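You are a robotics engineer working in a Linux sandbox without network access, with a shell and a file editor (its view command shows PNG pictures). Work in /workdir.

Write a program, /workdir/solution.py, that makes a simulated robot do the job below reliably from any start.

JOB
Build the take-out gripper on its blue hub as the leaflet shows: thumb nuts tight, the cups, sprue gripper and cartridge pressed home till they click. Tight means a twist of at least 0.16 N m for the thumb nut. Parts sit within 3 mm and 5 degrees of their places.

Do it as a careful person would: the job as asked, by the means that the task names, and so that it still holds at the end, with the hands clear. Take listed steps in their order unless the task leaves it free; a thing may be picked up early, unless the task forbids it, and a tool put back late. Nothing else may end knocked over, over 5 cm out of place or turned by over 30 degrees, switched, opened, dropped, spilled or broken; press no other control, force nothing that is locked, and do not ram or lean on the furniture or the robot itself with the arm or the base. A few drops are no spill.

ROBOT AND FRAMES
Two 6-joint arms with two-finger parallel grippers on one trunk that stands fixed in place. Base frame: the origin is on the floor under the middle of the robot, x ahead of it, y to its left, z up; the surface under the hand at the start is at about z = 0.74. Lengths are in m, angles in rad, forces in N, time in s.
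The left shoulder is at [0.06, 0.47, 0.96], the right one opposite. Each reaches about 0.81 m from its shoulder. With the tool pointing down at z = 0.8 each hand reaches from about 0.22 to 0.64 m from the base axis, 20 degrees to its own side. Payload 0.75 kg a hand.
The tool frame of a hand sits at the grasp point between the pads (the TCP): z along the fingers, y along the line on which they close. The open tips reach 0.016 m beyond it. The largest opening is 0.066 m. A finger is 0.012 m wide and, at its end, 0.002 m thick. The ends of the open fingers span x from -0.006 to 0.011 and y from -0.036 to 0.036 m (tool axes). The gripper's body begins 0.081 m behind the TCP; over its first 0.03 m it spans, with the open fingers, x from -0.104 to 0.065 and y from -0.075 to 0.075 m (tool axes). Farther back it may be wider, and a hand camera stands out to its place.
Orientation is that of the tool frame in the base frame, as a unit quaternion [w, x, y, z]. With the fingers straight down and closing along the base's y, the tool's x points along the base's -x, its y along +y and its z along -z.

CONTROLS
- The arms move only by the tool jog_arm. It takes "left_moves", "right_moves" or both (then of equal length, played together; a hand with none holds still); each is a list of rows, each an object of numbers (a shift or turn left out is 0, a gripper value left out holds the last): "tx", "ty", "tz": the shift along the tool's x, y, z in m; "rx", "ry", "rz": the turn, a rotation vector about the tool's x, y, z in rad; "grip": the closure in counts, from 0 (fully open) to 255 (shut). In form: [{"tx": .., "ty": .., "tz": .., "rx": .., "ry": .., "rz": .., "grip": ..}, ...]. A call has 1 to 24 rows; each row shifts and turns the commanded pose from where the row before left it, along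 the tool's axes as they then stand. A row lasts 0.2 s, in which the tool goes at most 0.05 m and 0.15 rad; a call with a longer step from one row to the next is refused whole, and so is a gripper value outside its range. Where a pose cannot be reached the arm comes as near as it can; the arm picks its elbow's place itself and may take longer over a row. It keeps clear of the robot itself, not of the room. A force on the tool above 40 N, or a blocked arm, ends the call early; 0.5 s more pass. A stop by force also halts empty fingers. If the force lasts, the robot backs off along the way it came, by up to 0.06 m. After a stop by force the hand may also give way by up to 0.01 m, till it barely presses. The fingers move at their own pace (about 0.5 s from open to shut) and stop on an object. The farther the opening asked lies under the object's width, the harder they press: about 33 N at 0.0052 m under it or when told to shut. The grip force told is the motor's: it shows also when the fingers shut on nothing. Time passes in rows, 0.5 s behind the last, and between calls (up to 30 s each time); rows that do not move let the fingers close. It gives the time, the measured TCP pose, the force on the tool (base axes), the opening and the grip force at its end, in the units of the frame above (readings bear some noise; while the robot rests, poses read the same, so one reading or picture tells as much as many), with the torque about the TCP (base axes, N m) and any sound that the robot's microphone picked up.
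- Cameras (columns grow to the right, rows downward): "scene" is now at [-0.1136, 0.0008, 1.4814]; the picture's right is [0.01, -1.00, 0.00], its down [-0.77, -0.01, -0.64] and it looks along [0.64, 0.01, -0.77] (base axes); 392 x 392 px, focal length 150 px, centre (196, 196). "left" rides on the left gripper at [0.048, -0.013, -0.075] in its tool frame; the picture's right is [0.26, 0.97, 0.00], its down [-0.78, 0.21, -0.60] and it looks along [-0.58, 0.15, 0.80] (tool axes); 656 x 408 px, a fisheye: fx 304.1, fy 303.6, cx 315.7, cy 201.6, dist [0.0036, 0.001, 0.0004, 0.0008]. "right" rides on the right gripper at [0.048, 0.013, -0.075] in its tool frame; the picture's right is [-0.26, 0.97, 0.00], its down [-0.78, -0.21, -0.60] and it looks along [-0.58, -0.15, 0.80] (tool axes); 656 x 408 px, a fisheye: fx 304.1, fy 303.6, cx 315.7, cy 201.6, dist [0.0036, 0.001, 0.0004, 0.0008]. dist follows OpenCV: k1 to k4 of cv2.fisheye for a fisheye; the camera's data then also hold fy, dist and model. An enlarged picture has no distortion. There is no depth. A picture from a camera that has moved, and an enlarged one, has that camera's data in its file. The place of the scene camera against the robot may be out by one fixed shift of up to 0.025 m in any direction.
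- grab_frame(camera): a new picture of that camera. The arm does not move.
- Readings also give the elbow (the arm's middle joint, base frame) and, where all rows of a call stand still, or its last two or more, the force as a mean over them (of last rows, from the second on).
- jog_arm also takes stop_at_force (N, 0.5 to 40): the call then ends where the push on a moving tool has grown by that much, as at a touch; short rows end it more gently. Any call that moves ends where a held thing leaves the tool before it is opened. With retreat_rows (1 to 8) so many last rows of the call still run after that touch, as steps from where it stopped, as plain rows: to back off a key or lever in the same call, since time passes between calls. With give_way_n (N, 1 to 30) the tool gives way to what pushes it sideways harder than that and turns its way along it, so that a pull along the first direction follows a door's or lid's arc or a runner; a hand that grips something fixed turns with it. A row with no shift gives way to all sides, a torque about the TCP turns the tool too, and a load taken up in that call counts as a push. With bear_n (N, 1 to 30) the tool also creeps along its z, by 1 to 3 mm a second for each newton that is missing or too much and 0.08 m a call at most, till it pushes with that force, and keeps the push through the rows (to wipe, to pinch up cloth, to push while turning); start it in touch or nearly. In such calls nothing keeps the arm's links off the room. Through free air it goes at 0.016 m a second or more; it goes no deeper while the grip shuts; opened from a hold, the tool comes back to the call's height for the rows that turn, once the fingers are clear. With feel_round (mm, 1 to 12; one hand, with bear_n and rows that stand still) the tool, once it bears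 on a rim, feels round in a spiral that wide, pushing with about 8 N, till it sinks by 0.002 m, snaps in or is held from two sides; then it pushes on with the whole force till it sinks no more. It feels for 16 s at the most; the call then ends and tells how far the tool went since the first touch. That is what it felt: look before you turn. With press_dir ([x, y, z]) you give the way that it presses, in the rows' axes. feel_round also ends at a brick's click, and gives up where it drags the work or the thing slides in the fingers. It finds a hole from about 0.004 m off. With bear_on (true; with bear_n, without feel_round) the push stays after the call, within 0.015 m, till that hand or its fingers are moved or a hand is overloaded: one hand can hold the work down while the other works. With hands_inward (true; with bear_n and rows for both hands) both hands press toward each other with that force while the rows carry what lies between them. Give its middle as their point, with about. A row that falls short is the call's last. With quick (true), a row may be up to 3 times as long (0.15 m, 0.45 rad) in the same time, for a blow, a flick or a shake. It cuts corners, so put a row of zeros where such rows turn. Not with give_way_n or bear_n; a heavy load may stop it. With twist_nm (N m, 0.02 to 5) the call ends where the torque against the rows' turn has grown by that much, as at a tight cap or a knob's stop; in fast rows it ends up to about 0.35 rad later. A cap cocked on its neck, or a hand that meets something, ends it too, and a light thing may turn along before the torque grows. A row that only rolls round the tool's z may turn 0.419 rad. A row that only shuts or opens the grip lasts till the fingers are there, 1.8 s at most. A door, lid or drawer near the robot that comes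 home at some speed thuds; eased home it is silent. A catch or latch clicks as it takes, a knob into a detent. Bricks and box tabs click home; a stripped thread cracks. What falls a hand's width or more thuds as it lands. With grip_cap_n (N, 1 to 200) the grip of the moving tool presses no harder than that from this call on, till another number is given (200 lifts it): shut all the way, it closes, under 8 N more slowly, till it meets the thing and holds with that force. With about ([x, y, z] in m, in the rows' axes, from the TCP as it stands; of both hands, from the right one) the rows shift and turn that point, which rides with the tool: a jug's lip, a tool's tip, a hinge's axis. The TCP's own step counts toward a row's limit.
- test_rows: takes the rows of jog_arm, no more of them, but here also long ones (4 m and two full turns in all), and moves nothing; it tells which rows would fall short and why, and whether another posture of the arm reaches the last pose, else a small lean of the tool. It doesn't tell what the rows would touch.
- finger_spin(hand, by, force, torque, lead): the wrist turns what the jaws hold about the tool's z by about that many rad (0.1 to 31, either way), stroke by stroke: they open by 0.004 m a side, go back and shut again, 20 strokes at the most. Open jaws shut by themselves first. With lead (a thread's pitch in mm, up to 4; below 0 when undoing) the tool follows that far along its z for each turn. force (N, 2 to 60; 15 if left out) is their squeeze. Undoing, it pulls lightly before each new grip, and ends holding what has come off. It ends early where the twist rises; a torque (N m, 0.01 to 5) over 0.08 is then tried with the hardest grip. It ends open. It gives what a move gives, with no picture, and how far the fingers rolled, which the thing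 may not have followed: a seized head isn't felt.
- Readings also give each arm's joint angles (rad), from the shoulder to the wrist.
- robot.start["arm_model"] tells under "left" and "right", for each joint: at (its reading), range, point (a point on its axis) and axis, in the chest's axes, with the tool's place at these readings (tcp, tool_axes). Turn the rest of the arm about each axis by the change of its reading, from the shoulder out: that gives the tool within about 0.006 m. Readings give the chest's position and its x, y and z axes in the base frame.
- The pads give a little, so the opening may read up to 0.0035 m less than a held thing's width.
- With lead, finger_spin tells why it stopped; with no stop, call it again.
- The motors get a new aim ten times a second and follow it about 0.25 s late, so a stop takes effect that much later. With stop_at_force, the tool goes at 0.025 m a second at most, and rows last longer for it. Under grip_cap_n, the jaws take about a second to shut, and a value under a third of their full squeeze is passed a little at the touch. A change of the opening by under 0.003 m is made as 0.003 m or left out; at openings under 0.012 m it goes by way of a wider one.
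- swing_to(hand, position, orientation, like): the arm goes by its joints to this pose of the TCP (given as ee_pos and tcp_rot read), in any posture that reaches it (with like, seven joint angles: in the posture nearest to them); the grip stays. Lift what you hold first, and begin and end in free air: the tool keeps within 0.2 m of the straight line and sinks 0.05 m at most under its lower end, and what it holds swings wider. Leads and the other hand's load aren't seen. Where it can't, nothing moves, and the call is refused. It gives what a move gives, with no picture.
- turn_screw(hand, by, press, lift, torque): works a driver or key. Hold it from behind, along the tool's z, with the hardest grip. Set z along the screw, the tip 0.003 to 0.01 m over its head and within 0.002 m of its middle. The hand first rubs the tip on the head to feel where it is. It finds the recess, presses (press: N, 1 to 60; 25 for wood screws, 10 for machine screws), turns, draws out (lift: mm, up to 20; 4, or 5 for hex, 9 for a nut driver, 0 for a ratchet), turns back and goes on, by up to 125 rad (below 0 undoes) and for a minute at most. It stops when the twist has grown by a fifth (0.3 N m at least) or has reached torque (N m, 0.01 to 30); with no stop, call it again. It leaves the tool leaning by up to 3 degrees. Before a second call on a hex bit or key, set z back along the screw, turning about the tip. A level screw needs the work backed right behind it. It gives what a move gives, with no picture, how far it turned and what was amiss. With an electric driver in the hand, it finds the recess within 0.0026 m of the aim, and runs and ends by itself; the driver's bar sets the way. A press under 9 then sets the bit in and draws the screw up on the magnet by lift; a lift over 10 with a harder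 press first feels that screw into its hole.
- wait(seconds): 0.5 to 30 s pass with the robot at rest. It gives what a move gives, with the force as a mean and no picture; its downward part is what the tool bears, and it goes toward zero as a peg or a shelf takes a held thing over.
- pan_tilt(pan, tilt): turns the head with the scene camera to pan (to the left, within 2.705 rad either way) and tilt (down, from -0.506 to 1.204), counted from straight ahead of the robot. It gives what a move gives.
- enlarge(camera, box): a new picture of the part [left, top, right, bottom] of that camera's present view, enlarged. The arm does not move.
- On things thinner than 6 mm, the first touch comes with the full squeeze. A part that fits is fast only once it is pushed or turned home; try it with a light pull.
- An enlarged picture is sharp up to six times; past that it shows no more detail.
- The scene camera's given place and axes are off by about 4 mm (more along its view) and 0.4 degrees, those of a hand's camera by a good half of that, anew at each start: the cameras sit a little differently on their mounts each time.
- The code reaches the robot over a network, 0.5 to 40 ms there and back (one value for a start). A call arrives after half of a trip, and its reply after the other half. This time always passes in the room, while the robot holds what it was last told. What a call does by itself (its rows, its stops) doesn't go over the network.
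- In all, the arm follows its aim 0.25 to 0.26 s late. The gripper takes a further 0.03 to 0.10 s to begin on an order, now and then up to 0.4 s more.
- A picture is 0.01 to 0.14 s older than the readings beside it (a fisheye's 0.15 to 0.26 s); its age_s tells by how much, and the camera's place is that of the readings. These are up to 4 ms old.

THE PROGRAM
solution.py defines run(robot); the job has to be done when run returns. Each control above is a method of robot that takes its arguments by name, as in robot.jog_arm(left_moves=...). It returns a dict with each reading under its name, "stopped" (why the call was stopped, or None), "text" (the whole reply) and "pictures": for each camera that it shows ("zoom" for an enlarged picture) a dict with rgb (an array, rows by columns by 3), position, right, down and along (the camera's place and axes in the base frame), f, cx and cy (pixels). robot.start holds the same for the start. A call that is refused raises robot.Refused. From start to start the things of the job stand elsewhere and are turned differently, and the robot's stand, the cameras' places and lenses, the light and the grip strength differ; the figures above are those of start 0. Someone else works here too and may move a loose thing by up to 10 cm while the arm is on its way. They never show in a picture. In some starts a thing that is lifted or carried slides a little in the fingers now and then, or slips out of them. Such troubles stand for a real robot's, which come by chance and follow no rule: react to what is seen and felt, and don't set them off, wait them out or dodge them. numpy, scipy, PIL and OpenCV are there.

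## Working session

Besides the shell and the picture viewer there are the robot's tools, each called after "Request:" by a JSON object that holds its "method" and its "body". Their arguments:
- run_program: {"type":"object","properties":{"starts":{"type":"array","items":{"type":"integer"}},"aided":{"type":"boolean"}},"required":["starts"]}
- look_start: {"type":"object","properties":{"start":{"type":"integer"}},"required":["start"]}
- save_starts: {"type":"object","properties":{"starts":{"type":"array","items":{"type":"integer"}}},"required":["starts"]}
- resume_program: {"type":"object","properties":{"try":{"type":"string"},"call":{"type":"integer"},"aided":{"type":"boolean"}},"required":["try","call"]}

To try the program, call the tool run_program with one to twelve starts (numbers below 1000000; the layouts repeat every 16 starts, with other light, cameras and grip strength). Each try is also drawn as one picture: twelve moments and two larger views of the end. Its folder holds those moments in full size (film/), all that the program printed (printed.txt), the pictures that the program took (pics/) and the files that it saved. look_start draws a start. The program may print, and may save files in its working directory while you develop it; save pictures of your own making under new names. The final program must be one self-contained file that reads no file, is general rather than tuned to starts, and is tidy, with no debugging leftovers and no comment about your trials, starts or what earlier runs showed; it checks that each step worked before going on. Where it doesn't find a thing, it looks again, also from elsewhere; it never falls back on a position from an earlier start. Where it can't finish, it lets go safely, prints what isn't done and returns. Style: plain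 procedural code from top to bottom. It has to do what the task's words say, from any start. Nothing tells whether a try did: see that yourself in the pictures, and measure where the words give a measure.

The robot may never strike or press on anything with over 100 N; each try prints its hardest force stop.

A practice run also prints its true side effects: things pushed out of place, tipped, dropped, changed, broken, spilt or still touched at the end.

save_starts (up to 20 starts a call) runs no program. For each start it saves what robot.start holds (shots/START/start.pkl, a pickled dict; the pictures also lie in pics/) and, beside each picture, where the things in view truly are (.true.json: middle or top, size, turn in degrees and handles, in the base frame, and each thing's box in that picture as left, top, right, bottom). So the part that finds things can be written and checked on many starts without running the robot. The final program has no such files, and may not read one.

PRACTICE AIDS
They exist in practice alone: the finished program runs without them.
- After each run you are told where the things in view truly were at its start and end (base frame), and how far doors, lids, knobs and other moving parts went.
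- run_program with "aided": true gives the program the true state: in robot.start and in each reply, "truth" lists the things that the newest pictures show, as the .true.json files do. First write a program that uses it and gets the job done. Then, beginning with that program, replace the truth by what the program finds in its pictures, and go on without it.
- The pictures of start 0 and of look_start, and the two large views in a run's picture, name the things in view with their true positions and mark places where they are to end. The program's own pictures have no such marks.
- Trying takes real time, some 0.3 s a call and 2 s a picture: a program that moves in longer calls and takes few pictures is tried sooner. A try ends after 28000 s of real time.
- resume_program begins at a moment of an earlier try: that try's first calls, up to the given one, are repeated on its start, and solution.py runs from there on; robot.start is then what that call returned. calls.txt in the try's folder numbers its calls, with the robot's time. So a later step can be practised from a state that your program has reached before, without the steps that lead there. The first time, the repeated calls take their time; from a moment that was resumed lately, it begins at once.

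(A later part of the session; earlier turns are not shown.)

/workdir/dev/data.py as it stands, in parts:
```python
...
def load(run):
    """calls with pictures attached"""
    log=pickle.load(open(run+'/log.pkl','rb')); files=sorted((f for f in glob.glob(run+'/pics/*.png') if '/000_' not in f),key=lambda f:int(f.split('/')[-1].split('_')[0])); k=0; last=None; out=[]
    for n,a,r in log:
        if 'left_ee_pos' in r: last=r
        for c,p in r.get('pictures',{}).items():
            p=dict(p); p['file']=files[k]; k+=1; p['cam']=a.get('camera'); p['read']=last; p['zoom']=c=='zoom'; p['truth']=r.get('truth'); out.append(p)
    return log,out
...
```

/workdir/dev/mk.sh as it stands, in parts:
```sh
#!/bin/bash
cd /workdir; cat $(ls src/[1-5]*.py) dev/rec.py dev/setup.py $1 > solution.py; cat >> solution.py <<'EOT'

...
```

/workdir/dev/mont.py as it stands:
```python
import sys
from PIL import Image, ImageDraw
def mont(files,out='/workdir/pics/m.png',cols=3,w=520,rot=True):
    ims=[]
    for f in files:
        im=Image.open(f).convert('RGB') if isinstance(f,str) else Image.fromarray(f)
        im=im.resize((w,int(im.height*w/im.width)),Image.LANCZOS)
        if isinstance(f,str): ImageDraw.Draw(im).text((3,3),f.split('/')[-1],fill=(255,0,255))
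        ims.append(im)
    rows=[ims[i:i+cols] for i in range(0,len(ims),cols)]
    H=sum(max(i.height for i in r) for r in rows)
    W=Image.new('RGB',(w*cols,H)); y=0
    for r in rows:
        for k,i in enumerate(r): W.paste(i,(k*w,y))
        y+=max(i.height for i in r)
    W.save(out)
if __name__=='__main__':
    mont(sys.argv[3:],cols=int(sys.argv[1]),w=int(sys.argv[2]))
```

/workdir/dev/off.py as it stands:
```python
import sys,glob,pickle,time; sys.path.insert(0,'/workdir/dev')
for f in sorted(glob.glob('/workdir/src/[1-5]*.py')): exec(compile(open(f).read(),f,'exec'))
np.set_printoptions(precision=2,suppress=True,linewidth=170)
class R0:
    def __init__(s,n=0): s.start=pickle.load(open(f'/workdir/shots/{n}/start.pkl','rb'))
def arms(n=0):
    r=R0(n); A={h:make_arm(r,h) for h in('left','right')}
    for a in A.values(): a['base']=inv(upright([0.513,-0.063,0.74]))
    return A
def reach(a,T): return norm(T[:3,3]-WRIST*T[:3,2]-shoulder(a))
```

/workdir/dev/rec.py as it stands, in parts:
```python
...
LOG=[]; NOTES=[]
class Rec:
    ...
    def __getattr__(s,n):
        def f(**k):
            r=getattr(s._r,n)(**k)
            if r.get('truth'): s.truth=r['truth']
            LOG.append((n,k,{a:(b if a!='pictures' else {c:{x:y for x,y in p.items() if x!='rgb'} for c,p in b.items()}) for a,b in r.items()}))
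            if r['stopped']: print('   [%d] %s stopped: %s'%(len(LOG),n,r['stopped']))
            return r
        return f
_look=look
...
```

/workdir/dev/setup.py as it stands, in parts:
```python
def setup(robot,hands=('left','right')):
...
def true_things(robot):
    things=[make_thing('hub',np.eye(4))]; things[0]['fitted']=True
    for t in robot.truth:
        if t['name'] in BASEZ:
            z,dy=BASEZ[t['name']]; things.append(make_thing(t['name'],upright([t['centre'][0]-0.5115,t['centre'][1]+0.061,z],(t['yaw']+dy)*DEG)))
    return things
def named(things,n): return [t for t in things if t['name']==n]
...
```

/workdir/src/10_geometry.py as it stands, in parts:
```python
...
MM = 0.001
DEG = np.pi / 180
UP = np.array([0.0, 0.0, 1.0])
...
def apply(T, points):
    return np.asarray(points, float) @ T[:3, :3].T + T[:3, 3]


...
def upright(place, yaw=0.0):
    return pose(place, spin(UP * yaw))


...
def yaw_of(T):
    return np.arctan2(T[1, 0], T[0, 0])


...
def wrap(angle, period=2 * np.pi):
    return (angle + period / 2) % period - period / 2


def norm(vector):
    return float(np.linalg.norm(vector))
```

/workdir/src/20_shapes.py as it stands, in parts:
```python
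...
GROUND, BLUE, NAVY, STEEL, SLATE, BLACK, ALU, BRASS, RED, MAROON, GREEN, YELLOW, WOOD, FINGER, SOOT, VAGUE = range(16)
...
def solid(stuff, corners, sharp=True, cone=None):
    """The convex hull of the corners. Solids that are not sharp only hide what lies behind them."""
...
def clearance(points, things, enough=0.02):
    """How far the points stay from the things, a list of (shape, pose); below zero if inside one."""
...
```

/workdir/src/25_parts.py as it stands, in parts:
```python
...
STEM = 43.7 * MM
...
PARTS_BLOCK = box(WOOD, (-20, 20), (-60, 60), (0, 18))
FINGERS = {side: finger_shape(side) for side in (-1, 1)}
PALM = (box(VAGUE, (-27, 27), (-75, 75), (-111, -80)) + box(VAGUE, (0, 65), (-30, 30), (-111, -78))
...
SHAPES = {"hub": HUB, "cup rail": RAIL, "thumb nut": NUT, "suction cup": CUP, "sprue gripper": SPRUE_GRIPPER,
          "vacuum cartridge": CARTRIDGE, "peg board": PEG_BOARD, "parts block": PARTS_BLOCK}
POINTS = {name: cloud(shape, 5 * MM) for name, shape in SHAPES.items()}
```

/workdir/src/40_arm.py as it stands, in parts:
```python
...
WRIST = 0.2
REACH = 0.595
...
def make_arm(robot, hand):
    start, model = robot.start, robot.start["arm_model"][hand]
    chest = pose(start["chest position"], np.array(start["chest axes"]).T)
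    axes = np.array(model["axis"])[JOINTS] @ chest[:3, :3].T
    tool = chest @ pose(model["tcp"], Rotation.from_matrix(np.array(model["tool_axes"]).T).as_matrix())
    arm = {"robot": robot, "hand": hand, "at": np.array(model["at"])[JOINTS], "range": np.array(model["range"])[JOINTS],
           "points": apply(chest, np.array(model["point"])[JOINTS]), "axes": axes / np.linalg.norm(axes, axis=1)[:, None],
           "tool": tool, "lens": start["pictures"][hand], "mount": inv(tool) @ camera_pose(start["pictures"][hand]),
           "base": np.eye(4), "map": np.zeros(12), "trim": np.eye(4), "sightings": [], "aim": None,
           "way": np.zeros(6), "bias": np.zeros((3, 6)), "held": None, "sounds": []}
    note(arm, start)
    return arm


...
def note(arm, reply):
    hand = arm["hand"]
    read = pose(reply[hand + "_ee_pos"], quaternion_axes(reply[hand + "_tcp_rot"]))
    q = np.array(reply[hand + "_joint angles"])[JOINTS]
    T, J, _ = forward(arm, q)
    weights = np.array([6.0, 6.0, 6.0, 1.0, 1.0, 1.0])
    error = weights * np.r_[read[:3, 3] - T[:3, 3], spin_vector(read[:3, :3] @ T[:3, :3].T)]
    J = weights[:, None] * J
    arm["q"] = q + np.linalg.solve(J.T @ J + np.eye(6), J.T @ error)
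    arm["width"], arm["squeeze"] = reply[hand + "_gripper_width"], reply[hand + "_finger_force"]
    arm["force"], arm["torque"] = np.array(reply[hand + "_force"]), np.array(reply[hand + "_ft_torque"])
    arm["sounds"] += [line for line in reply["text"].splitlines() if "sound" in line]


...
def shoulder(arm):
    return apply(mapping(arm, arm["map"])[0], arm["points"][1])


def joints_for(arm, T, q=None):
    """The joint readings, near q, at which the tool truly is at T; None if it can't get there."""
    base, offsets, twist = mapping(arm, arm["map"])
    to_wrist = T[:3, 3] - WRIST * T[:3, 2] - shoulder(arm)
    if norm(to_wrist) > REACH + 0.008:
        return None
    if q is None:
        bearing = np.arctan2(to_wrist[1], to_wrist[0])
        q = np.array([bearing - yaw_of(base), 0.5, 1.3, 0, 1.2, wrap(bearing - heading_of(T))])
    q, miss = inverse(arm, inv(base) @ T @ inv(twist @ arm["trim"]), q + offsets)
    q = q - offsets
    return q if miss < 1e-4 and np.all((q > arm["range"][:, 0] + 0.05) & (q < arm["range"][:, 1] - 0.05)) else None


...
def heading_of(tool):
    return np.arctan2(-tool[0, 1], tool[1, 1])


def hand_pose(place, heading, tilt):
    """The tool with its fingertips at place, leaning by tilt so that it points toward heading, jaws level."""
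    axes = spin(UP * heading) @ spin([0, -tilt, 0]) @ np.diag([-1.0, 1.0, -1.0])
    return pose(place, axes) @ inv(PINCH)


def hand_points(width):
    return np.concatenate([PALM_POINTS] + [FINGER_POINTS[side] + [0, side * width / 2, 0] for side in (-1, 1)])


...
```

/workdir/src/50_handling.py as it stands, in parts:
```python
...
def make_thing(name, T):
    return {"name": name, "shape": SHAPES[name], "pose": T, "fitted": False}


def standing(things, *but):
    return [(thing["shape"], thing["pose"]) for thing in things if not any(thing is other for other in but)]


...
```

```bash
cd /workdir; python3 - <<'E'
import re
s=open('src/40_arm.py').read()
s=s.replace('''if "sound" in line]''','''if line.startswith("heard")]''')
s=s.replace('''arm["force"], arm["torque"] = np.array(reply[hand + "_force"]), np.array(reply[hand + "_ft_torque"])''','''arm["force"] = np.array(reply.get(hand + "_mean force", reply[hand + "_force"]))
    arm["torque"] = np.array(reply[hand + "_ft_torque"])''')
open('src/40_arm.py','w').write(s)
E
python3 - <<'E'
import pickle
L=pickle.load(open('/workdir/runs/012_start0/log.pkl','rb'))
for n,a,r in L:
    if 'heard' in r['text']: print(r['text']); print({k:v for k,v in r.items() if k not in('text','truth')}); print(r['truth'])
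E
cat runs/012_start0/printed.txt | tail -60
```

```text
clock: 114.2
left_ee_pos: [0.4566, 0.0447, 0.8359]
left_tcp_rot: [0.335, 0.431, 0.82, -0.172]
left_force: [0.6, 0.2, -0.1]
left_mean force: [-0.23, 0.13, 0.11]
left_ft_torque: [0.02, -0.03, 0.0]
left_gripper_width: 0.066
left_finger_force: 0.0
left_joint angles: [0.777, 0.593, 0.0, 1.693, 0.953, 0.155, -1.089]
left_elbow: [0.215, 0.3179, 1.1749]
right_ee_pos: [0.603, -0.0624, 0.8527]
right_tcp_rot: [0.237, -0.337, 0.908, 0.076]
right_force: [7.3, 4.9, 25.8]
right_mean force: [6.28, 3.59, 25.02]
right_ft_torque: [0.01, 0.07, -0.04]
right_gripper_width: 0.0145
right_finger_force: 33.1
right_joint angles: [0.641, 1.007, 0.0, 0.705, 0.017, 0.927, -0.079]
right_elbow: [0.289, -0.3, 1.07]
right joints allow a turn about the tool's z of: [3.142, -2.967]
chest position: [-0.0005, -0.0002, 0.96]
chest axes: [[1.0, 0.0, 0.0005], [0.0, 1.0, -0.0001], [-0.0005, 0.0001, 1.0]]
head pan, tilt: [0.009, 0.88]
heard: snap
{'stopped': None, 'clock': 114.2, 'left_ee_pos': [0.4566, 0.0447, 0.8359], 'left_tcp_rot': [0.335, 0.431, 0.82, -0.172], 'left_force': [0.6, 0.2, -0.1], 'left_mean force': [-0.23, 0.13, 0.11], 'left_ft_torque': [0.02, -0.03, 0.0], 'left_gripper_width': 0.066, 'left_finger_force': 0.0, 'left_joint angles': [0.777, 0.593, 0.0, 1.693, 0.953, 0.155, -1.089], 'left_elbow': [0.215, 0.3179, 1.1749], 'right_ee_pos': [0.603, -0.0624, 0.8527], 'right_tcp_rot': [0.237, -0.337, 0.908, 0.076], 'right_force': [7.3, 4.9, 25.8], 'right_mean force': [6.28, 3.59, 25.02], 'right_ft_torque': [0.01, 0.07, -0.04], 'right_gripper_width': 0.0145, 'right_finger_force': 33.1, 'right_joint angles': [0.641, 1.007, 0.0, 0.705, 0.017, 0.927, -0.079], 'right_elbow': [0.289, -0.3, 1.07], "right joints allow a turn about the tool's z of": [3.142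, -2.967], 'chest position': [-0.0005, -0.0002, 0.96], 'chest axes': [[1.0, 0.0, 0.0005], [0.0, 1.0, -0.0001], [-0.0005, 0.0001, 1.0]], 'head pan, tilt': [0.009, 0.88], 'heard': 'snap', 'pictures': {}}
[{'name': 'cup rail', 'centre': [0.547, 0.144, 0.771], 'size': [0.13, 0.02, 0.063], 'yaw': -85.0, 'tilt': 0, 'foot_top_z': [0.74, 0.803]}, {'name': 'cup rail', 'centre': [0.592, 0.13, 0.771], 'size': [0.13, 0.02, 0.063], 'yaw': -87.0, 'tilt': 0, 'foot_top_z': [0.74, 0.803]}, {'name': 'thumb nut', 'centre': [0.424, 0.143, 0.747], 'size': [0.024, 0.024, 0.015], 'yaw': -73.0, 'tilt': 0, 'foot_top_z': [0.74, 0.755]}, {'name': 'suction cup', 'centre': [0.513, -0.211, 0.763], 'size': [0.03, 0.03, 0.027], 'yaw': -86.0, 'tilt': 0, 'foot_top_z': [0.75, 0.777]}, {'name': 'suction cup', 'centre': [0.518, -0.275, 0.763], 'size': [0.03, 0.03, 0.027], 'yaw': -86.0, 'tilt': 0, 'foot_top_z': [0.75, 0.777]}, {'name': 'thumb nut', 'centre': [0.487, 0.082, 0.747], 'size': [0.024, 0.024, 0.015], 'yaw': -64.0, 'tilt': 0, 'foot_top_z': [0.74, 0.755]}, {'name': 'suction cup', 'centre': [0.577, -0.207, 0.763], 'size': [0.03, 0.03, 0.027], 'yaw': -86.0, 'tilt': 0, 'foot_top_z': [0.75, 0.777]}, {'name': 'suction cup', 'centre': [0.581, -0.271, 0.763], 'size': [0.03, 0.03, 0.027], 'yaw': -86.0, 'tilt': 0, 'foot_top_z': [0.75, 0.777]}, {'name': 'sprue gripper', 'centre': [0.515, -0.065, 0.829], 'size': [0.032, 0.02, 0.068], 'yaw': -90.0, 'tilt': 0, 'foot_top_z': [0.795, 0.863]}, {'name': 'vacuum cartridge', 'centre': [0.607, -0.065, 0.819], 'size': [0.018, 0.018, 0.05], 'yaw': -47.0, 'tilt': 0, 'foot_top_z': [0.794, 0.844]}, {'name': 'gripper leaflet', 'centre': [0.738, 0.037, 0.873], 'size': [0.42, 0.193, 0.265], 'yaw': -92.0, 'tilt': 0, 'foot_top_z': [0.74, 1.005]}, {'name': 'peg board', 'centre':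 [0.547, -0.241, 0.748], 'size': [0.12, 0.12, 0.016], 'yaw': -86.0, 'tilt': 0, 'foot_top_z': [0.74, 0.756]}, {'name': 'parts block', 'centre': [0.375, -0.176, 0.749], 'size': [0.12, 0.04, 0.018], 'yaw': -88.0, 'tilt': 0, 'foot_top_z': [0.74, 0.758]}, {'name': 'scrap tray', 'centre': [0.525, 0.44, 0.755], 'size': [0.11, 0.11, 0.03], 'yaw': -90.0, 'tilt': 0, 'foot_top_z': [0.74, 0.77]}]
left mount ok True [ 43.77 -13.35 -71.99]
right mount ok True [ 47.32  12.8  -78.18]
right 0.89 [ 2.16 -0.61 -1.42 -1.88  1.3  -0.31] [-0.   -0.01 -0.   -0.01  0.   -0.  ]
right 0.96 [-0.86  0.59  0.25  0.27  0.28 -0.04] [-0.17 -0.03 -0.1  -0.01  0.04 -0.  ]
right 0.96 [ 1.54  0.66  0.29  0.26  0.02 -0.09] [ 0.42  0.22  0.4   0.05 -0.07 -0.01]
right 0.94 [ 0.01  0.84  0.48 -0.17 -0.1   0.  ] [ 0.05  0.56  0.3  -0.1  -0.07  0.01]
[  5.7   -4.02   1.24  -3.75   0.16  -0.35  31.01  21.96 -20.82  -2.35   2.86  -0.32]
  [16] locate sprue gripper 0.84 [-3.85  2.73 -1.72 -0.25 -0.3   0.13]
settled 0.9269326944797023
closed 0.0189 33.0 [-0.35 -0.2   0.93] [1.3 1.7 0.5]
lift None 0.0189 [ 0.8 -0.4 -2.9]
  [27] grip sprue gripper 0.86 [-0.76 -0.03 -0.85 -0.08 -0.35  0.59] sd [0.09 0.02 0.13 0.07 0.15 0.17]
  [29] hub 0.92 [-0.63  0.05 -0.18  0.02 -0.07 -0.  ]
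  [30] grip sprue gripper 0.90 [ 0.46  0.14 -0.96  0.09 -0.4  -0.26] sd [0.07 0.02 0.11 0.08 0.13 0.16]
settled 1.0671020103275497 [-0.22  0.87 81.23]
0.011 [ 0.04 -0.35 75.47] [1.8 1.8 1. ]
0.008 [-0.1  -0.29 74.47] [ 7.6  7.1 -0.8]
0.005 [ 0.06 -0.23 72.58] [ 8.2  7.1 -1.2]
0.002 [-0.7  -0.24 67.19] [-1.2 -0.4  0.3]
0.0 [-0.67 -0.05 67.23] [5.1 5.3 0. ]
F 5 at [-0.81 -0.1  67.3 ] [2.07, 1.93, -0.9] 0.0189 None []
F 10 at [-1.17 -0.68 67.74] [-2.18, -3.81, 0.11] 0.0189 None []
F 15 at [-1.15 -0.75 66.93] [1.2, 0.93, 5.29] 0.0189 None []
F 20 at [-1.09 -0.73 66.93] [0.16, -0.83, 8.05] 0.0189 None []
F 25 at [-1.29 -0.91 66.8 ] [-0.45, -1.16, 10.1] 0.0189 None []
F 30 at [-1.38 -0.9  66.71] [2.1, 1.22, 12.96] 0.0189 None []
F 35 at [-1.28 -0.85 66.66] [6.91, 5.59, 16.24] 0.0189 None []
F 15 at [-1.58 -1.01 66.92] [-3.25, -4.26, 7.26] 0.0189 None []
F 0 at [-1.62 -0.57 68.65] [2.78, 2.86, -0.59] 0.0189 None []
  [60] locate sprue gripper 0.83 [-0.04  0.09  1.72 -0.07 -0.87  0.17]
  [63] locate vacuum cartridge 0.98 [-2.71 -2.72  0.77  0.52 -0.05  0.  ]
settled 0.7547031810142594
closed 0.0145 32.8 [0.23 0.33 0.59] [ 2.   2.4 -0.4]
lift None 0.0145 [ 0.5  0.9 -1.4]
  [73] grip vacuum cartridge 0.93 [ 0.07  0.06 -0.02  0.42 -0.41 -0.22] sd [0.09 0.03 0.14 0.68 0.19 1.33]
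  [75] hub 0.95 [-0.37 -0.54 -0.51 -0.07 -0.17  0.07]
  [76] grip vacuum cartridge 0.90 [ 0.28  0.04 -0.3   0.   -0.32 -0.  ] sd [0.09 0.03 0.14 0.67 0.2  1.33]
settled 0.9366729044252985 [90.82  0.35 82.13]
0.011 [91.77 -0.15 76.34] [4.  2.9 1.5]
0.008 [91.27 -0.48 74.83] [-0.4 -0.3  0.9]
0.005 [91.09 -0.43 70.73] [2.1 1.  1.1]
0.002 [91.13 -0.42 68.89] [-0.7 -1.   0.4]
0.0 [91.87 -0.07 67.67] [3.3 1.6 7. ]
F 5 at [92.15  0.15 67.64] [4.06, 2.34, 7.99] 0.0145 None []
F 10 at [92.14  0.21 67.64] [1.93, 0.73, 7.69] 0.0145 None []
F 15 at [91.7  -0.12 67.64] [0.72, 0.49, 8.1] 0.0145 None []
F 20 at [91.91 -0.02 67.29] [4.83, 3.42, 14.82] 0.0145 None []
F 25 at [91.91 -0.15 67.16] [4.79, 2.52, 19.65] 0.0145 None []
F 30 at [92.74  0.25 66.22] [6.28, 3.59, 25.02] 0.0145 None ['heard: snap']
F 35 at [92.71  0.17 64.49] [4.59, 2.74, 28.04] 0.0145 None []
F 15 at [92.2   0.05 65.01] [0.12, -0.28, 7.88] 0.0145 None []
F 0 at [92.29  0.23 64.89] [0.97, 0.47, 5.15] 0.0145 None []
  [104] locate vacuum cartridge 0.98 [ 0.42  0.02  1.19  0.11 -0.28  0.  ]
```

```bash
cd /workdir; python3 - <<'E'
s=open('src/40_arm.py').read()
s=s.replace('''    arm["sounds"] += [line for line in reply["text"].splitlines() if line.startswith("heard")]''','''    arm["heard"] += " " + str(reply.get("heard", ""))''')
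s=s.replace('"sounds": []','"heard": ""')
open('src/40_arm.py','w').write(s)
s=open('dev/setup.py').read()
s=s.replace("-0.5115","-0.515").replace("+0.061","+0.065")
s=s.replace("    for t in robot.truth:\n","    things.append(make_thing('leaflet',np.eye(4)))\n    for t in robot.start['truth']:\n")
open('dev/setup.py','w').write(s)
s=open('dev/rec.py').read()
s=s.replace("            return r\n","            if r.get('heard'): print('   [%d] heard %s'%(len(LOG),r['heard']))\n            return r\n")
open('dev/rec.py','w').write(s)
E
python3 - <<'E'
import pickle,glob,json
seen={}
for n in range(16):
    for f in glob.glob(f'/workdir/shots/{n}/pics/*.true.json'):
        for t in json.load(open(f))['things']:
            if t['name'] not in('cup rail','thumb nut','suction cup','sprue gripper','vacuum cartridge','peg board','parts block'):
                seen.setdefault(t['name'],set()).add((n,tuple(t['centre']),tuple(t['size']),t['yaw']))
for k,v in seen.items():
    print(k,len(v)); 
    if 'leaf' in k or 'tray' in k:
        for x in sorted(v): print('   ',x)
    else: print('   ymin',min(x[1][1] for x in v))
E
ls runs/005_start0/pics
```

```text
gripper leaflet 1
    (14, (0.757, 0.052, 0.873), (0.42, 0.193, 0.265), -93.0)
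000_left.json
000_left.png
000_right.json
000_right.png
000_scene.json
000_scene.png
004_zoom.json
004_zoom.png
005_zoom.json
005_zoom.png
006_zoom.json
006_zoom.png
010_zoom.json
010_zoom.png
013_zoom.json
013_zoom.png
017_zoom.json
017_zoom.png
020_zoom.json
020_zoom.png
024_zoom.json
024_zoom.png
027_zoom.json
027_zoom.png
031_zoom.json
031_zoom.png
034_zoom.json
034_zoom.png
038_zoom.json
038_zoom.png
041_zoom.json
041_zoom.png
045_zoom.json
045_zoom.png
048_zoom.json
048_zoom.png
052_zoom.json
052_zoom.png
055_zoom.json
055_zoom.png
059_zoom.json
059_zoom.png
063_zoom.json
063_zoom.png
066_zoom.json
066_zoom.png
070_zoom.json
070_zoom.png
074_zoom.json
074_zoom.png
077_zoom.json
077_zoom.png
081_zoom.json
081_zoom.png
084_zoom.json
084_zoom.png
088_zoom.json
088_zoom.png
092_zoom.json
092_zoom.png
095_zoom.json
095_zoom.png
099_zoom.json
099_zoom.png
104_zoom.json
104_zoom.png
107_zoom.json
107_zoom.png
111_zoom.json
111_zoom.png
114_zoom.json
114_zoom.png
118_zoom.json
118_zoom.png
121_zoom.json
121_zoom.png
125_zoom.json
125_zoom.png
128_zoom.json
128_zoom.png
132_zoom.json
132_zoom.png
135_zoom.json
135_zoom.png
139_zoom.json
139_zoom.png
142_zoom.json
142_zoom.png
146_zoom.json
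146_zoom.png
149_zoom.json
149_zoom.png
152_zoom.json
152_zoom.png
156_zoom.json
156_zoom.png
159_zoom.json
159_zoom.png
162_zoom.json
162_zoom.png
```

```bash
cd /workdir; python3 dev/mont.py 2 780 runs/005_start0/pics/004_zoom.png runs/005_start0/pics/005_zoom.png runs/005_start0/pics/006_zoom.png runs/005_start2/pics/005_zoom.png; cat runs/005_start0/pics/005_zoom.json; head -12 runs/005_start0/calls.txt | cut -c1-250
```

```text
{"position": [-0.1115, 0.0001, 1.4842], "right": [0.0011, -1.0, 0.0], "down": [-0.7511, -0.0008, -0.6602], "along": [0.6602, 0.0007, -0.7511], "f": 903.9, "cx": 126.6, "cy": 187.0, "age_s": 0.027}1 1.9 s swing_to
2 3.4 s swing_to
3 4.4 s pan_tilt
4 4.5 s enlarge
5 4.5 s enlarge
6 4.5 s enlarge
7 6.6 s swing_to
8 8.1 s wait
9 8.2 s enlarge
10 9.5 s swing_to
11 11.1 s wait
12 11.1 s enlarge
```

View /workdir/pics/m.png

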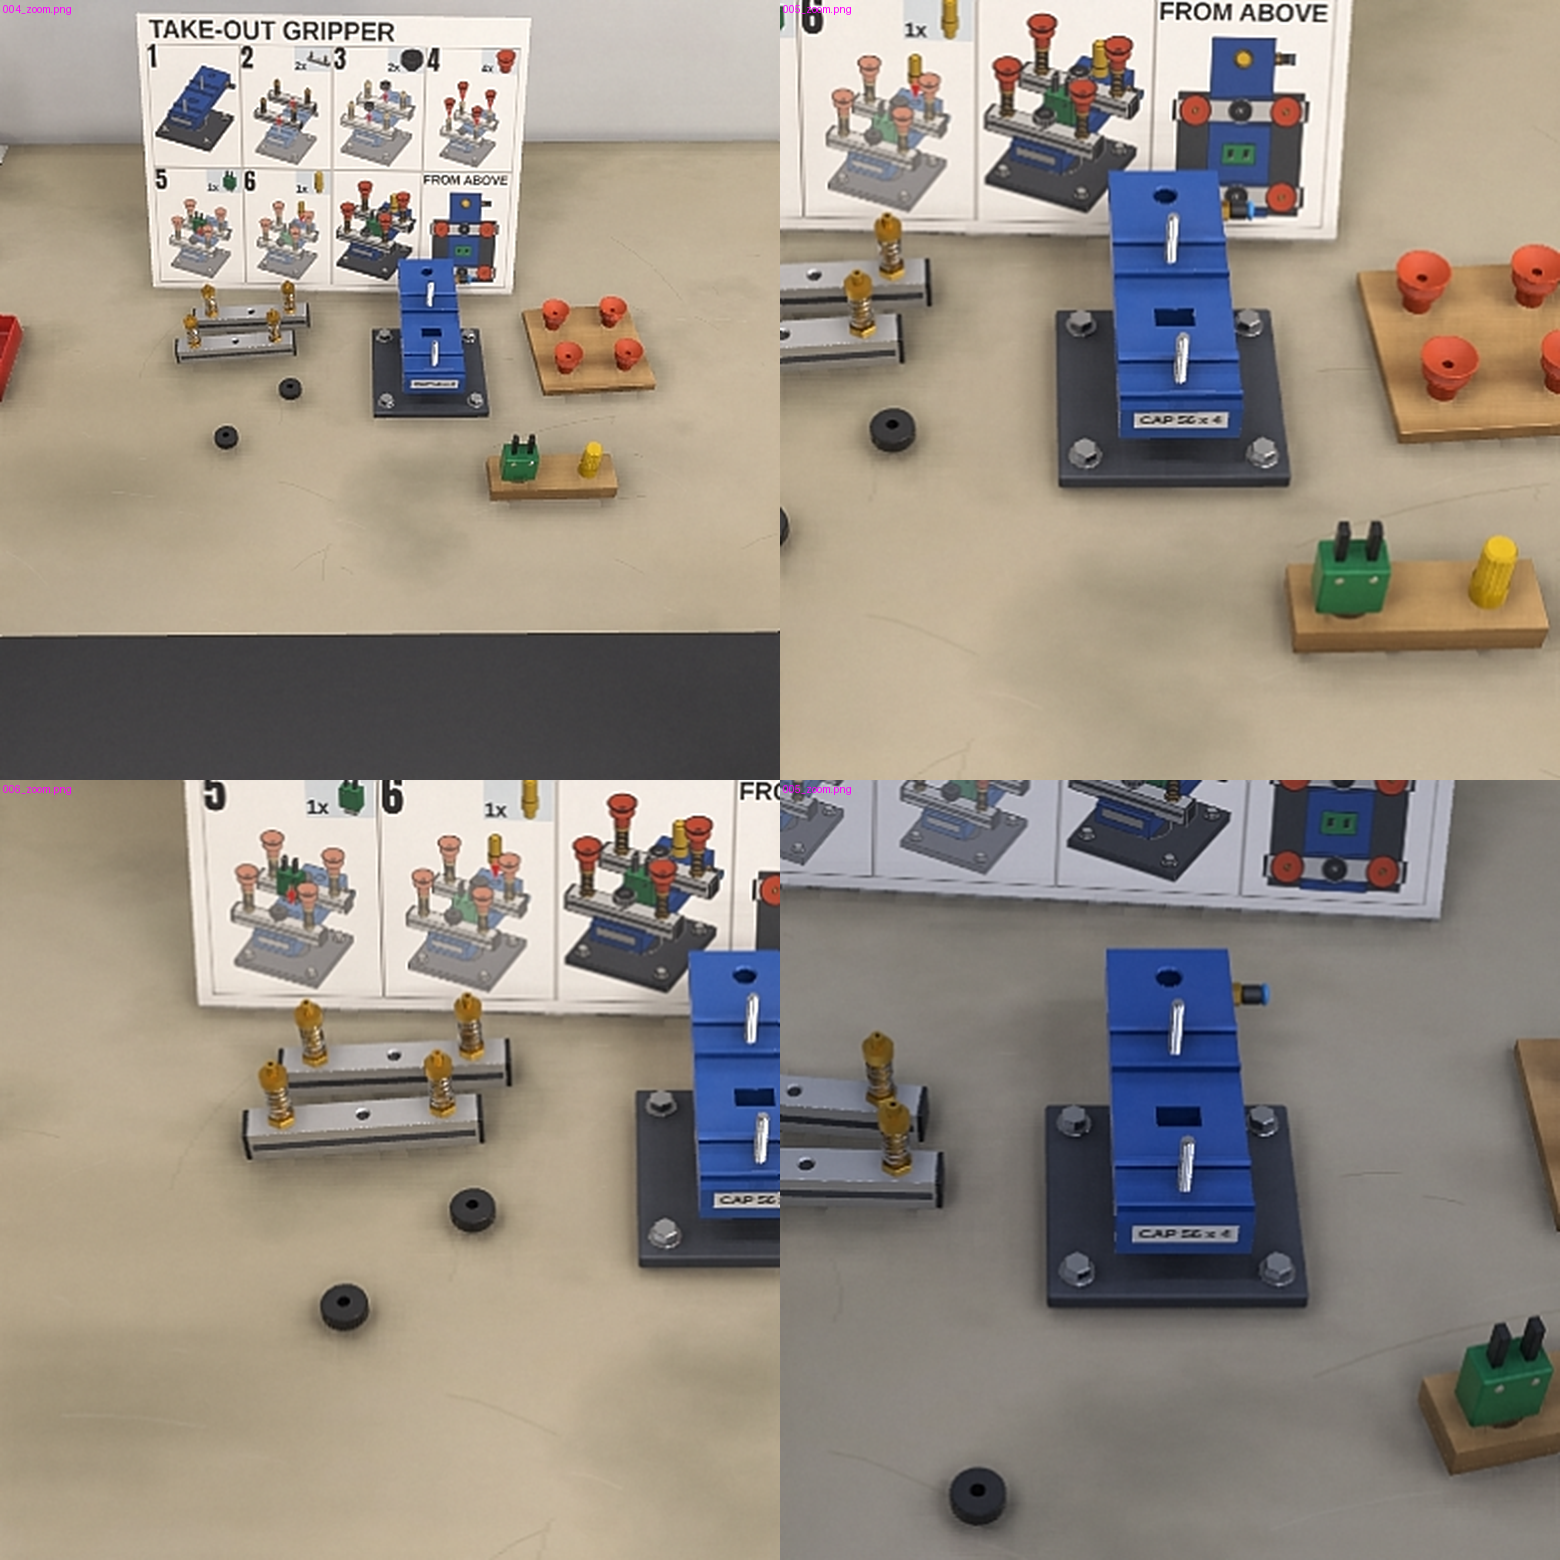

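```bash
cd /workdir; python3 - <<'E'
s=open('src/25_parts.py').read()
s=s.replace('''FINGERS = {side''','''LEAFLET = [solid(VAGUE, [(x, y, z) for y in (-210, 210) for x, z in ((0, 0), (96, 265), (193, 0))], False)]
FINGERS = {side''')
s=s.replace('''"parts block": PARTS_BLOCK}''','''"parts block": PARTS_BLOCK, "leaflet": LEAFLET}''')
s=s.replace('''for name, shape in SHAPES.items()}''','''for name, shape in SHAPES.items() if name != "leaflet"}''')
open('src/25_parts.py','w').write(s)
s=open('dev/setup.py').read()
s=s.replace("make_thing('leaflet',np.eye(4))","make_thing('leaflet',upright([0.135,0.10,0]))")
open('dev/setup.py','w').write(s)
E
cat > src/55_plan.py <<'E'


# ---------------------------------------------------------------- choosing how to hold a part

ANY = np.arange(-180, 180, 10) * DEG
# For each part: the point between the fingertips, the width there, and the headings that the hand may have to it.
HOLDS = {"cup rail": [((0, 0, 0.011), 0.020, (90 * DEG, -90 * DEG))],
         "thumb nut": [((0, 0, 0.0095), 0.0236, ANY)],
         "suction cup": [((0, 0, 0.017), 0.030, ANY)],
         "sprue gripper": [((0, 0, 0.046), 0.020, (0, np.pi))],
         "vacuum cartridge": [((0, 0, 0.032), 0.016, ANY)]}
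STEM_HOLDS = [((0, side * STEM, 0.050), 0.015, ANY) for side in (-1, 1)]
TILTS = np.arange(0, 56, 3) * DEG
PICK_GAP = 0.012
LEAVE_GAP = 0.006


def merit(arm, T, width, obstacles, rise):
    """How good a pose is for working: its clearance, less something for leaning. None if it can't be had."""
    if norm(T[:3, 3] + UP * rise - WRIST * T[:3, 2] - shoulder(arm)) > REACH:
        return None
    q = joints_for(arm, T)
    if q is None or q[4] < 0.4:
        return None
    points = apply(T, hand_points(width))
    clear = min(points[:, 2].min() + 4 * MM, clearance(points, obstacles, 8 * MM))
    return clear - 2 * MM * abs(q[3]) - 10 * MM * max(0, 0.6 - q[4])


def best_heading(arm, T, hold, tilt, gap, obstacles, rise):
    """The merit and the heading of the best way to have the hand at a part that stands at T."""
    point, width, headings = hold
    place = apply(T, point)
    bearing = np.arctan2(*(place - shoulder(arm))[1::-1])
    best = (-1.0, 0.0)
    for heading in wrap(np.array(headings) + (0 if headings is ANY else yaw_of(T))):
        if abs(wrap(heading - bearing)) < 100 * DEG:
            value = merit(arm, hand_pose(place, heading, tilt), width + gap, obstacles, rise)
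            if value is not None:
                best = max(best, (value, heading))
    return best


def plan_carry(arm, thing, goal, holds, things, rise):
    """The best way to take the thing where it stands and to have it at the goal."""
    obstacles, best = standing(things, thing), {"merit": -1.0}
    for hold in holds:
        for tilt in TILTS:
            if 8 * MM - 4 * MM * tilt < best["merit"]:
                break
            taking, heading = best_heading(arm, thing["pose"], hold, tilt, PICK_GAP, obstacles, 0.02)
            if taking > -1:
                leaving, last = best_heading(arm, goal, hold, tilt, LEAVE_GAP, obstacles, rise)
                value = 0.7 * min(taking, leaving) + 0.3 * max(taking, leaving) - 4 * MM * tilt
                if value > best["merit"]:
                    best = {"merit": value, "hold": hold, "tilt": tilt, "heading": heading, "last": last,
                            "clear": min(taking, leaving)}
    return best
E
cat > dev/t7.py <<'E'
exec(open('/workdir/dev/off.py').read()); exec(open('/workdir/dev/setup.py').read())
import json
def tt(n):
    r=R0(n); r.start['truth']=json.load(open(f'/workdir/shots/{n}/pics/000_scene.true.json'))['things']; return true_things(r)
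def sh(p): return 'none' if p['merit']<-0.5 else 'm%.1f c%.1f y%.0f t%.0f h%.0f>%.0f'%(p['merit']*1000,p['clear']*1000,p['hold'][0][1]*1000,p['tilt']/DEG,p['heading']/DEG,p['last']/DEG)
if __name__=='__main__':
  for n in range(16):
    A=arms(n); things=tt(n); t0=time.time()
    print(n,[len(named(things,k)) for k in HOLDS])
    for th in named(things,'cup rail'):
        print('  rail',th['pose'][:2,3],round(yaw_of(th['pose'])/DEG),'| R',sh(plan_carry(A['right'],th,upright([0.042,0,0.066]),HOLDS['cup rail'],things,0.04)),'| L',sh(plan_carry(A['left'],th,upright([-0.19,0.06,0]),HOLDS['cup rail'],things,0.02)),'| Ls',sh(plan_carry(A['left'],th,upright([-0.19,0.06,0]),STEM_HOLDS,things,0.02)))
    print(time.time()-t0)
E
python3 dev/t7.py
```

```text
0 [2, 2, 4, 1, 1]
  rail [0.03 0.21] 5 | R none | L m3.7 c2.2 y0 t3 h-85>-90 | Ls m8.0 c8.0 y44 t0 h-30>-60
  rail [0.08 0.2 ] 3 | R none | L m5.3 c6.5 y0 t21 h-87>-90 | Ls m7.6 c8.0 y44 t6 h-30>-60
0.939115047454834
1 [2, 2, 4, 1, 1]
  rail [-0.11  0.18] -3 | R m0.6 c1.0 y0 t33 h87>90 | L none | Ls m8.0 c8.0 y-44 t0 h-50>-60
  rail [0.06 0.24] 30 | R none | L m7.7 c7.9 y0 t3 h-60>-90 | Ls m8.0 c8.0 y44 t0 h-20>-50
0.8068742752075195
2 [2, 2, 4, 1, 1]
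  rail [0.01 0.17] -2 | R none | L none | Ls m8.0 c8.0 y44 t0 h-40>-70
  rail [0.06 0.18] -6 | R none | L none | Ls m7.6 c8.0 y44 t6 h-30>-60
0.7727410793304443
3 [2, 2, 4, 1, 1]
  rail [0.02 0.21] -10 | R none | L none | Ls m8.0 c8.0 y44 t0 h-30>-60
  rail [0.08 0.2 ] -6 | R none | L none | Ls m7.6 c8.0 y44 t6 h-30>-60
0.7289242744445801
4 [2, 2, 4, 1, 1]
  rail [-0.01  0.24] 5 | R none | L m7.7 c7.9 y0 t3 h-85>-90 | Ls m8.0 c8.0 y44 t0 h-30>-60
  rail [0.14 0.12] 9 | R none | L none | Ls m5.2 c7.0 y44 t30 h-30>40
0.9153428077697754
5 [2, 2, 4, 1, 1]
  rail [0.01 0.24] -12 | R none | L none | Ls m8.0 c8.0 y-44 t0 h-30>-60
  rail [0.1  0.13] 12 | R none | L none | Ls m6.5 c7.7 y44 t18 h-30>-60
1.2786784172058105
6 [2, 2, 4, 1, 1]
  rail [-0.01  0.2 ] -2 | R none | L none | Ls m8.0 c8.0 y-44 t0 h-40>-60
  rail [0.15 0.15] -28 | R none | L none | Ls m4.2 c6.6 y-44 t39 h-30>20
1.7014057636260986
7 [2, 2, 4, 1, 1]
  rail [0.02 0.19] -15 | R none | L none | Ls m8.0 c8.0 y44 t0 h-30>-60
  rail [0.14 0.18] -11 | R none | L none | Ls m4.6 c6.8 y-44 t33 h-30>20
2.111178398132324
8 [2, 2, 4, 1, 1]
  rail [0.02 0.16] 6 | R none | L m7.4 c7.8 y0 t6 h-84>-90 | Ls m8.0 c8.0 y44 t0 h-40>-60
  rail [0.12 0.11] 27 | R none | L none | Ls m5.7 c7.2 y44 t24 h-30>40
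0.7590851783752441
9 [2, 2, 4, 1, 1]
  rail [0.02 0.18] -21 | R none | L none | Ls m8.0 c8.0 y44 t0 h-40>-60
  rail [0.1  0.21] -12 | R none | L none | Ls m6.8 c7.8 y44 t15 h-50>-60
0.7013061046600342
10 [2, 2, 4, 1, 1]
  rail [0.   0.24] -14 | R none | L none | Ls m8.0 c8.0 y-44 t0 h-30>-60
  rail [0.12 0.13] -27 | R none | L none | Ls m4.6 c6.7 y-44 t36 h-40>20
1.653691291809082
11 [2, 2, 3, 1, 1]
  rail [-0.01  0.16] 6 | R none | L m7.7 c7.9 y0 t3 h-84>-90 | Ls m8.0 c8.0 y44 t0 h-40>-60
  rail [0.1  0.08] 0 | R none | L none | Ls m5.4 c7.1 y44 t27 h-40>40
0.9070351123809814
12 [2, 2, 4, 1, 1]
  rail [0.02 0.2 ] -6 | R none | L none | Ls m8.0 c8.0 y44 t0 h-20>-50
  rail [0.1 0.2] -2 | R none | L none | Ls m7.0 c7.8 y44 t12 h-50>-60
0.6055076122283936
13 [2, 2, 4, 1, 1]
  rail [0.02 0.18] 3 | R none | L m4.3 c3.0 y0 t3 h-87>-90 | Ls m8.0 c8.0 y44 t0 h-40>-70
  rail [0.07 0.24] -8 | R none | L none | Ls m8.0 c8.0 y44 t0 h-50>-70
0.7434945106506348
14 [2, 2, 4, 1, 1]
  rail [-0.02  0.19] 0 | R none | L m-0.2 c-3.4 y0 t3 h-90>-90 | Ls m8.0 c8.0 y44 t0 h-40>-60
  rail [0.07 0.15] -5 | R none | L none | Ls m7.1 c8.0 y44 t12 h-30>-60
0.7647013664245605
15 [2, 2, 2, 1, 1]
  rail [-0.11  0.2 ] -11 | R m-0.3 c0.4 y0 t39 h79>90 | L none | Ls m8.0 c8.0 y44 t0 h-40>-60
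  rail [0.07 0.14] 32 | R none | L m-0.3 c-1.6 y0 t21 h-58>-90 | Ls m7.3 c8.0 y44 t9 h-40>-60
0.9061117172241211
```

```bash
cd /workdir; python3 - <<'E'
exec(open('/workdir/dev/off.py').read())
for h,a in arms(0).items(): print(h,a['axes'],a['at'],a['range'])
s=open('/workdir/src/40_arm.py').read()
s=s.replace('''        q = np.array([bearing - yaw_of(base), 0.5, 1.3, 0, 1.2, wrap(bearing - heading_of(T))])
''','''        side = np.sign(arm["axes"][0, 2])
        q = np.array([side * (bearing - yaw_of(base)), 0.5, 1.3, 0, 1.2, side * wrap(bearing - heading_of(T))])
''')
open('/workdir/src/40_arm.py','w').write(s)
E
python3 dev/t7.py
```

```text
left [[ 0.    0.   -1.  ]
 [ 0.88  0.48  0.  ]
 [ 0.88  0.48  0.  ]
 [-0.47  0.86 -0.18]
 [ 0.88  0.48 -0.  ]
 [ 0.01 -0.02  1.  ]] [1.07 0.41 0.99 0.   1.77 1.06] [[-3.05  3.05]
 [-1.82  1.22]
 [ 0.03  3.11]
 [-3.05  3.05]
 [-1.83  2.2 ]
 [-3.05  3.05]]
right [[ 0.    0.    1.  ]
 [-0.63  0.77  0.  ]
 [-0.63  0.77  0.  ]
 [ 0.77  0.63  0.06]
 [-0.63  0.77 -0.  ]
 [-0.02 -0.01 -1.  ]] [ 0.69  0.05  1.46 -0.    1.66  0.68] [[-3.05  3.05]
 [-1.82  1.22]
 [ 0.03  3.11]
 [-3.05  3.05]
 [-1.83  2.2 ]
 [-3.05  3.05]]
0 [2, 2, 4, 1, 1]
  rail [0.03 0.21] 5 | R none | L m5.0 c3.7 y0 t0 h-85>-90 | Ls m8.0 c8.0 y44 t0 h-30>-60
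  rail [0.08 0.2 ] 3 | R none | L m5.3 c6.5 y0 t21 h-87>-90 | Ls m7.6 c8.0 y44 t6 h-30>-60
0.6444885730743408
1 [2, 2, 4, 1, 1]
  rail [-0.11  0.18] -3 | R m0.6 c1.0 y0 t33 h87>90 | L m8.0 c8.0 y0 t0 h-93>-90 | Ls m8.0 c8.0 y-44 t0 h-50>-60
  rail [0.06 0.24] 30 | R none | L m7.7 c7.9 y0 t3 h-60>-90 | Ls m8.0 c8.0 y44 t0 h-20>-50
0.5977723598480225
2 [2, 2, 4, 1, 1]
  rail [0.01 0.17] -2 | R none | L m7.1 c7.7 y0 t9 h-92>-90 | Ls m8.0 c8.0 y44 t0 h-40>-70
  rail [0.06 0.18] -6 | R none | L m-0.4 c-1.2 y0 t21 h-96>-90 | Ls m7.6 c8.0 y44 t6 h-30>-60
0.614100456237793
3 [2, 2, 4, 1, 1]
  rail [0.02 0.21] -10 | R none | L m8.0 c8.0 y0 t0 h-100>-90 | Ls m8.0 c8.0 y44 t0 h-30>-60
  rail [0.08 0.2 ] -6 | R none | L m-1.1 c-0.7 y0 t30 h-96>-90 | Ls m7.6 c8.0 y44 t6 h-30>-60
0.5586175918579102
4 [2, 2, 4, 1, 1]
  rail [-0.01  0.24] 5 | R none | L m8.0 c8.0 y0 t0 h-85>-90 | Ls m8.0 c8.0 y44 t0 h-30>-60
  rail [0.14 0.12] 9 | R none | L none | Ls m5.2 c7.0 y44 t30 h-30>40
0.6658928394317627
5 [2, 2, 4, 1, 1]
  rail [0.01 0.24] -12 | R none | L m8.0 c8.0 y0 t0 h-102>-90 | Ls m8.0 c8.0 y-44 t0 h-30>-60
  rail [0.1  0.13] 12 | R none | L none | Ls m6.5 c7.7 y44 t18 h-30>-60
0.8767859935760498
6 [2, 2, 4, 1, 1]
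  rail [-0.01  0.2 ] -2 | R none | L m8.0 c8.0 y0 t0 h-92>-90 | Ls m8.0 c8.0 y-44 t0 h-40>-60
  rail [0.15 0.15] -28 | R none | L none | Ls m4.3 c6.7 y-44 t39 h-30>-150
1.2477056980133057
7 [2, 2, 4, 1, 1]
  rail [0.02 0.19] -15 | R none | L m8.0 c8.0 y0 t0 h-105>-90 | Ls m8.0 c8.0 y44 t0 h-30>-60
  rail [0.14 0.18] -11 | R none | L none | Ls m4.6 c6.9 y-44 t33 h-30>-150
1.5710620880126953
8 [2, 2, 4, 1, 1]
  rail [0.02 0.16] 6 | R none | L m7.4 c7.8 y0 t6 h-84>-90 | Ls m8.0 c8.0 y44 t0 h-40>-60
  rail [0.12 0.11] 27 | R none | L none | Ls m5.7 c7.2 y44 t24 h-30>40
0.5860631465911865
9 [2, 2, 4, 1, 1]
  rail [0.02 0.18] -21 | R none | L m8.0 c8.0 y0 t0 h-111>-90 | Ls m8.0 c8.0 y44 t0 h-40>-60
  rail [0.1  0.21] -12 | R none | L none | Ls m6.8 c7.8 y44 t15 h-50>-60
0.5430762767791748
10 [2, 2, 4, 1, 1]
  rail [0.   0.24] -14 | R none | L m8.0 c8.0 y0 t0 h-104>-90 | Ls m8.0 c8.0 y-44 t0 h-30>-60
  rail [0.12 0.13] -27 | R none | L none | Ls m4.6 c6.8 y-44 t36 h-40>-150
1.308098554611206
11 [2, 2, 3, 1, 1]
  rail [-0.01  0.16] 6 | R none | L m8.0 c8.0 y0 t0 h-84>-90 | Ls m8.0 c8.0 y44 t0 h-40>-60
  rail [0.1  0.08] 0 | R none | L none | Ls m5.4 c7.1 y44 t27 h-40>40
0.7129783630371094
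12 [2, 2, 4, 1, 1]
  rail [0.02 0.2 ] -6 | R none | L m8.0 c8.0 y0 t0 h-96>-90 | Ls m8.0 c8.0 y44 t0 h-20>-50
  rail [0.1 0.2] -2 | R none | L none | Ls m7.0 c7.8 y44 t12 h-50>-60
0.5035569667816162
13 [2, 2, 4, 1, 1]
  rail [0.02 0.18] 3 | R none | L m4.9 c3.6 y0 t0 h-87>-90 | Ls m8.0 c8.0 y44 t0 h-40>-70
  rail [0.07 0.24] -8 | R none | L m7.1 c7.7 y0 t9 h-98>-90 | Ls m8.0 c8.0 y44 t0 h-50>-70
0.5830769538879395
14 [2, 2, 4, 1, 1]
  rail [-0.02  0.19] 0 | R none | L m0.2 c-3.1 y0 t0 h-90>-90 | Ls m8.0 c8.0 y44 t0 h-40>-60
  rail [0.07 0.15] -5 | R none | L none | Ls m7.1 c8.0 y44 t12 h-30>-60
0.6509914398193359
15 [2, 2, 2, 1, 1]
  rail [-0.11  0.2 ] -11 | R m-0.3 c0.4 y0 t39 h79>90 | L m1.7 c-0.9 y0 t0 h-101>-90 | Ls m8.0 c8.0 y44 t0 h-40>-60
  rail [0.07 0.14] 32 | R none | L m-0.3 c-1.6 y0 t21 h-58>-90 | Ls m7.3 c8.0 y44 t9 h-40>-60
0.8168437480926514
```

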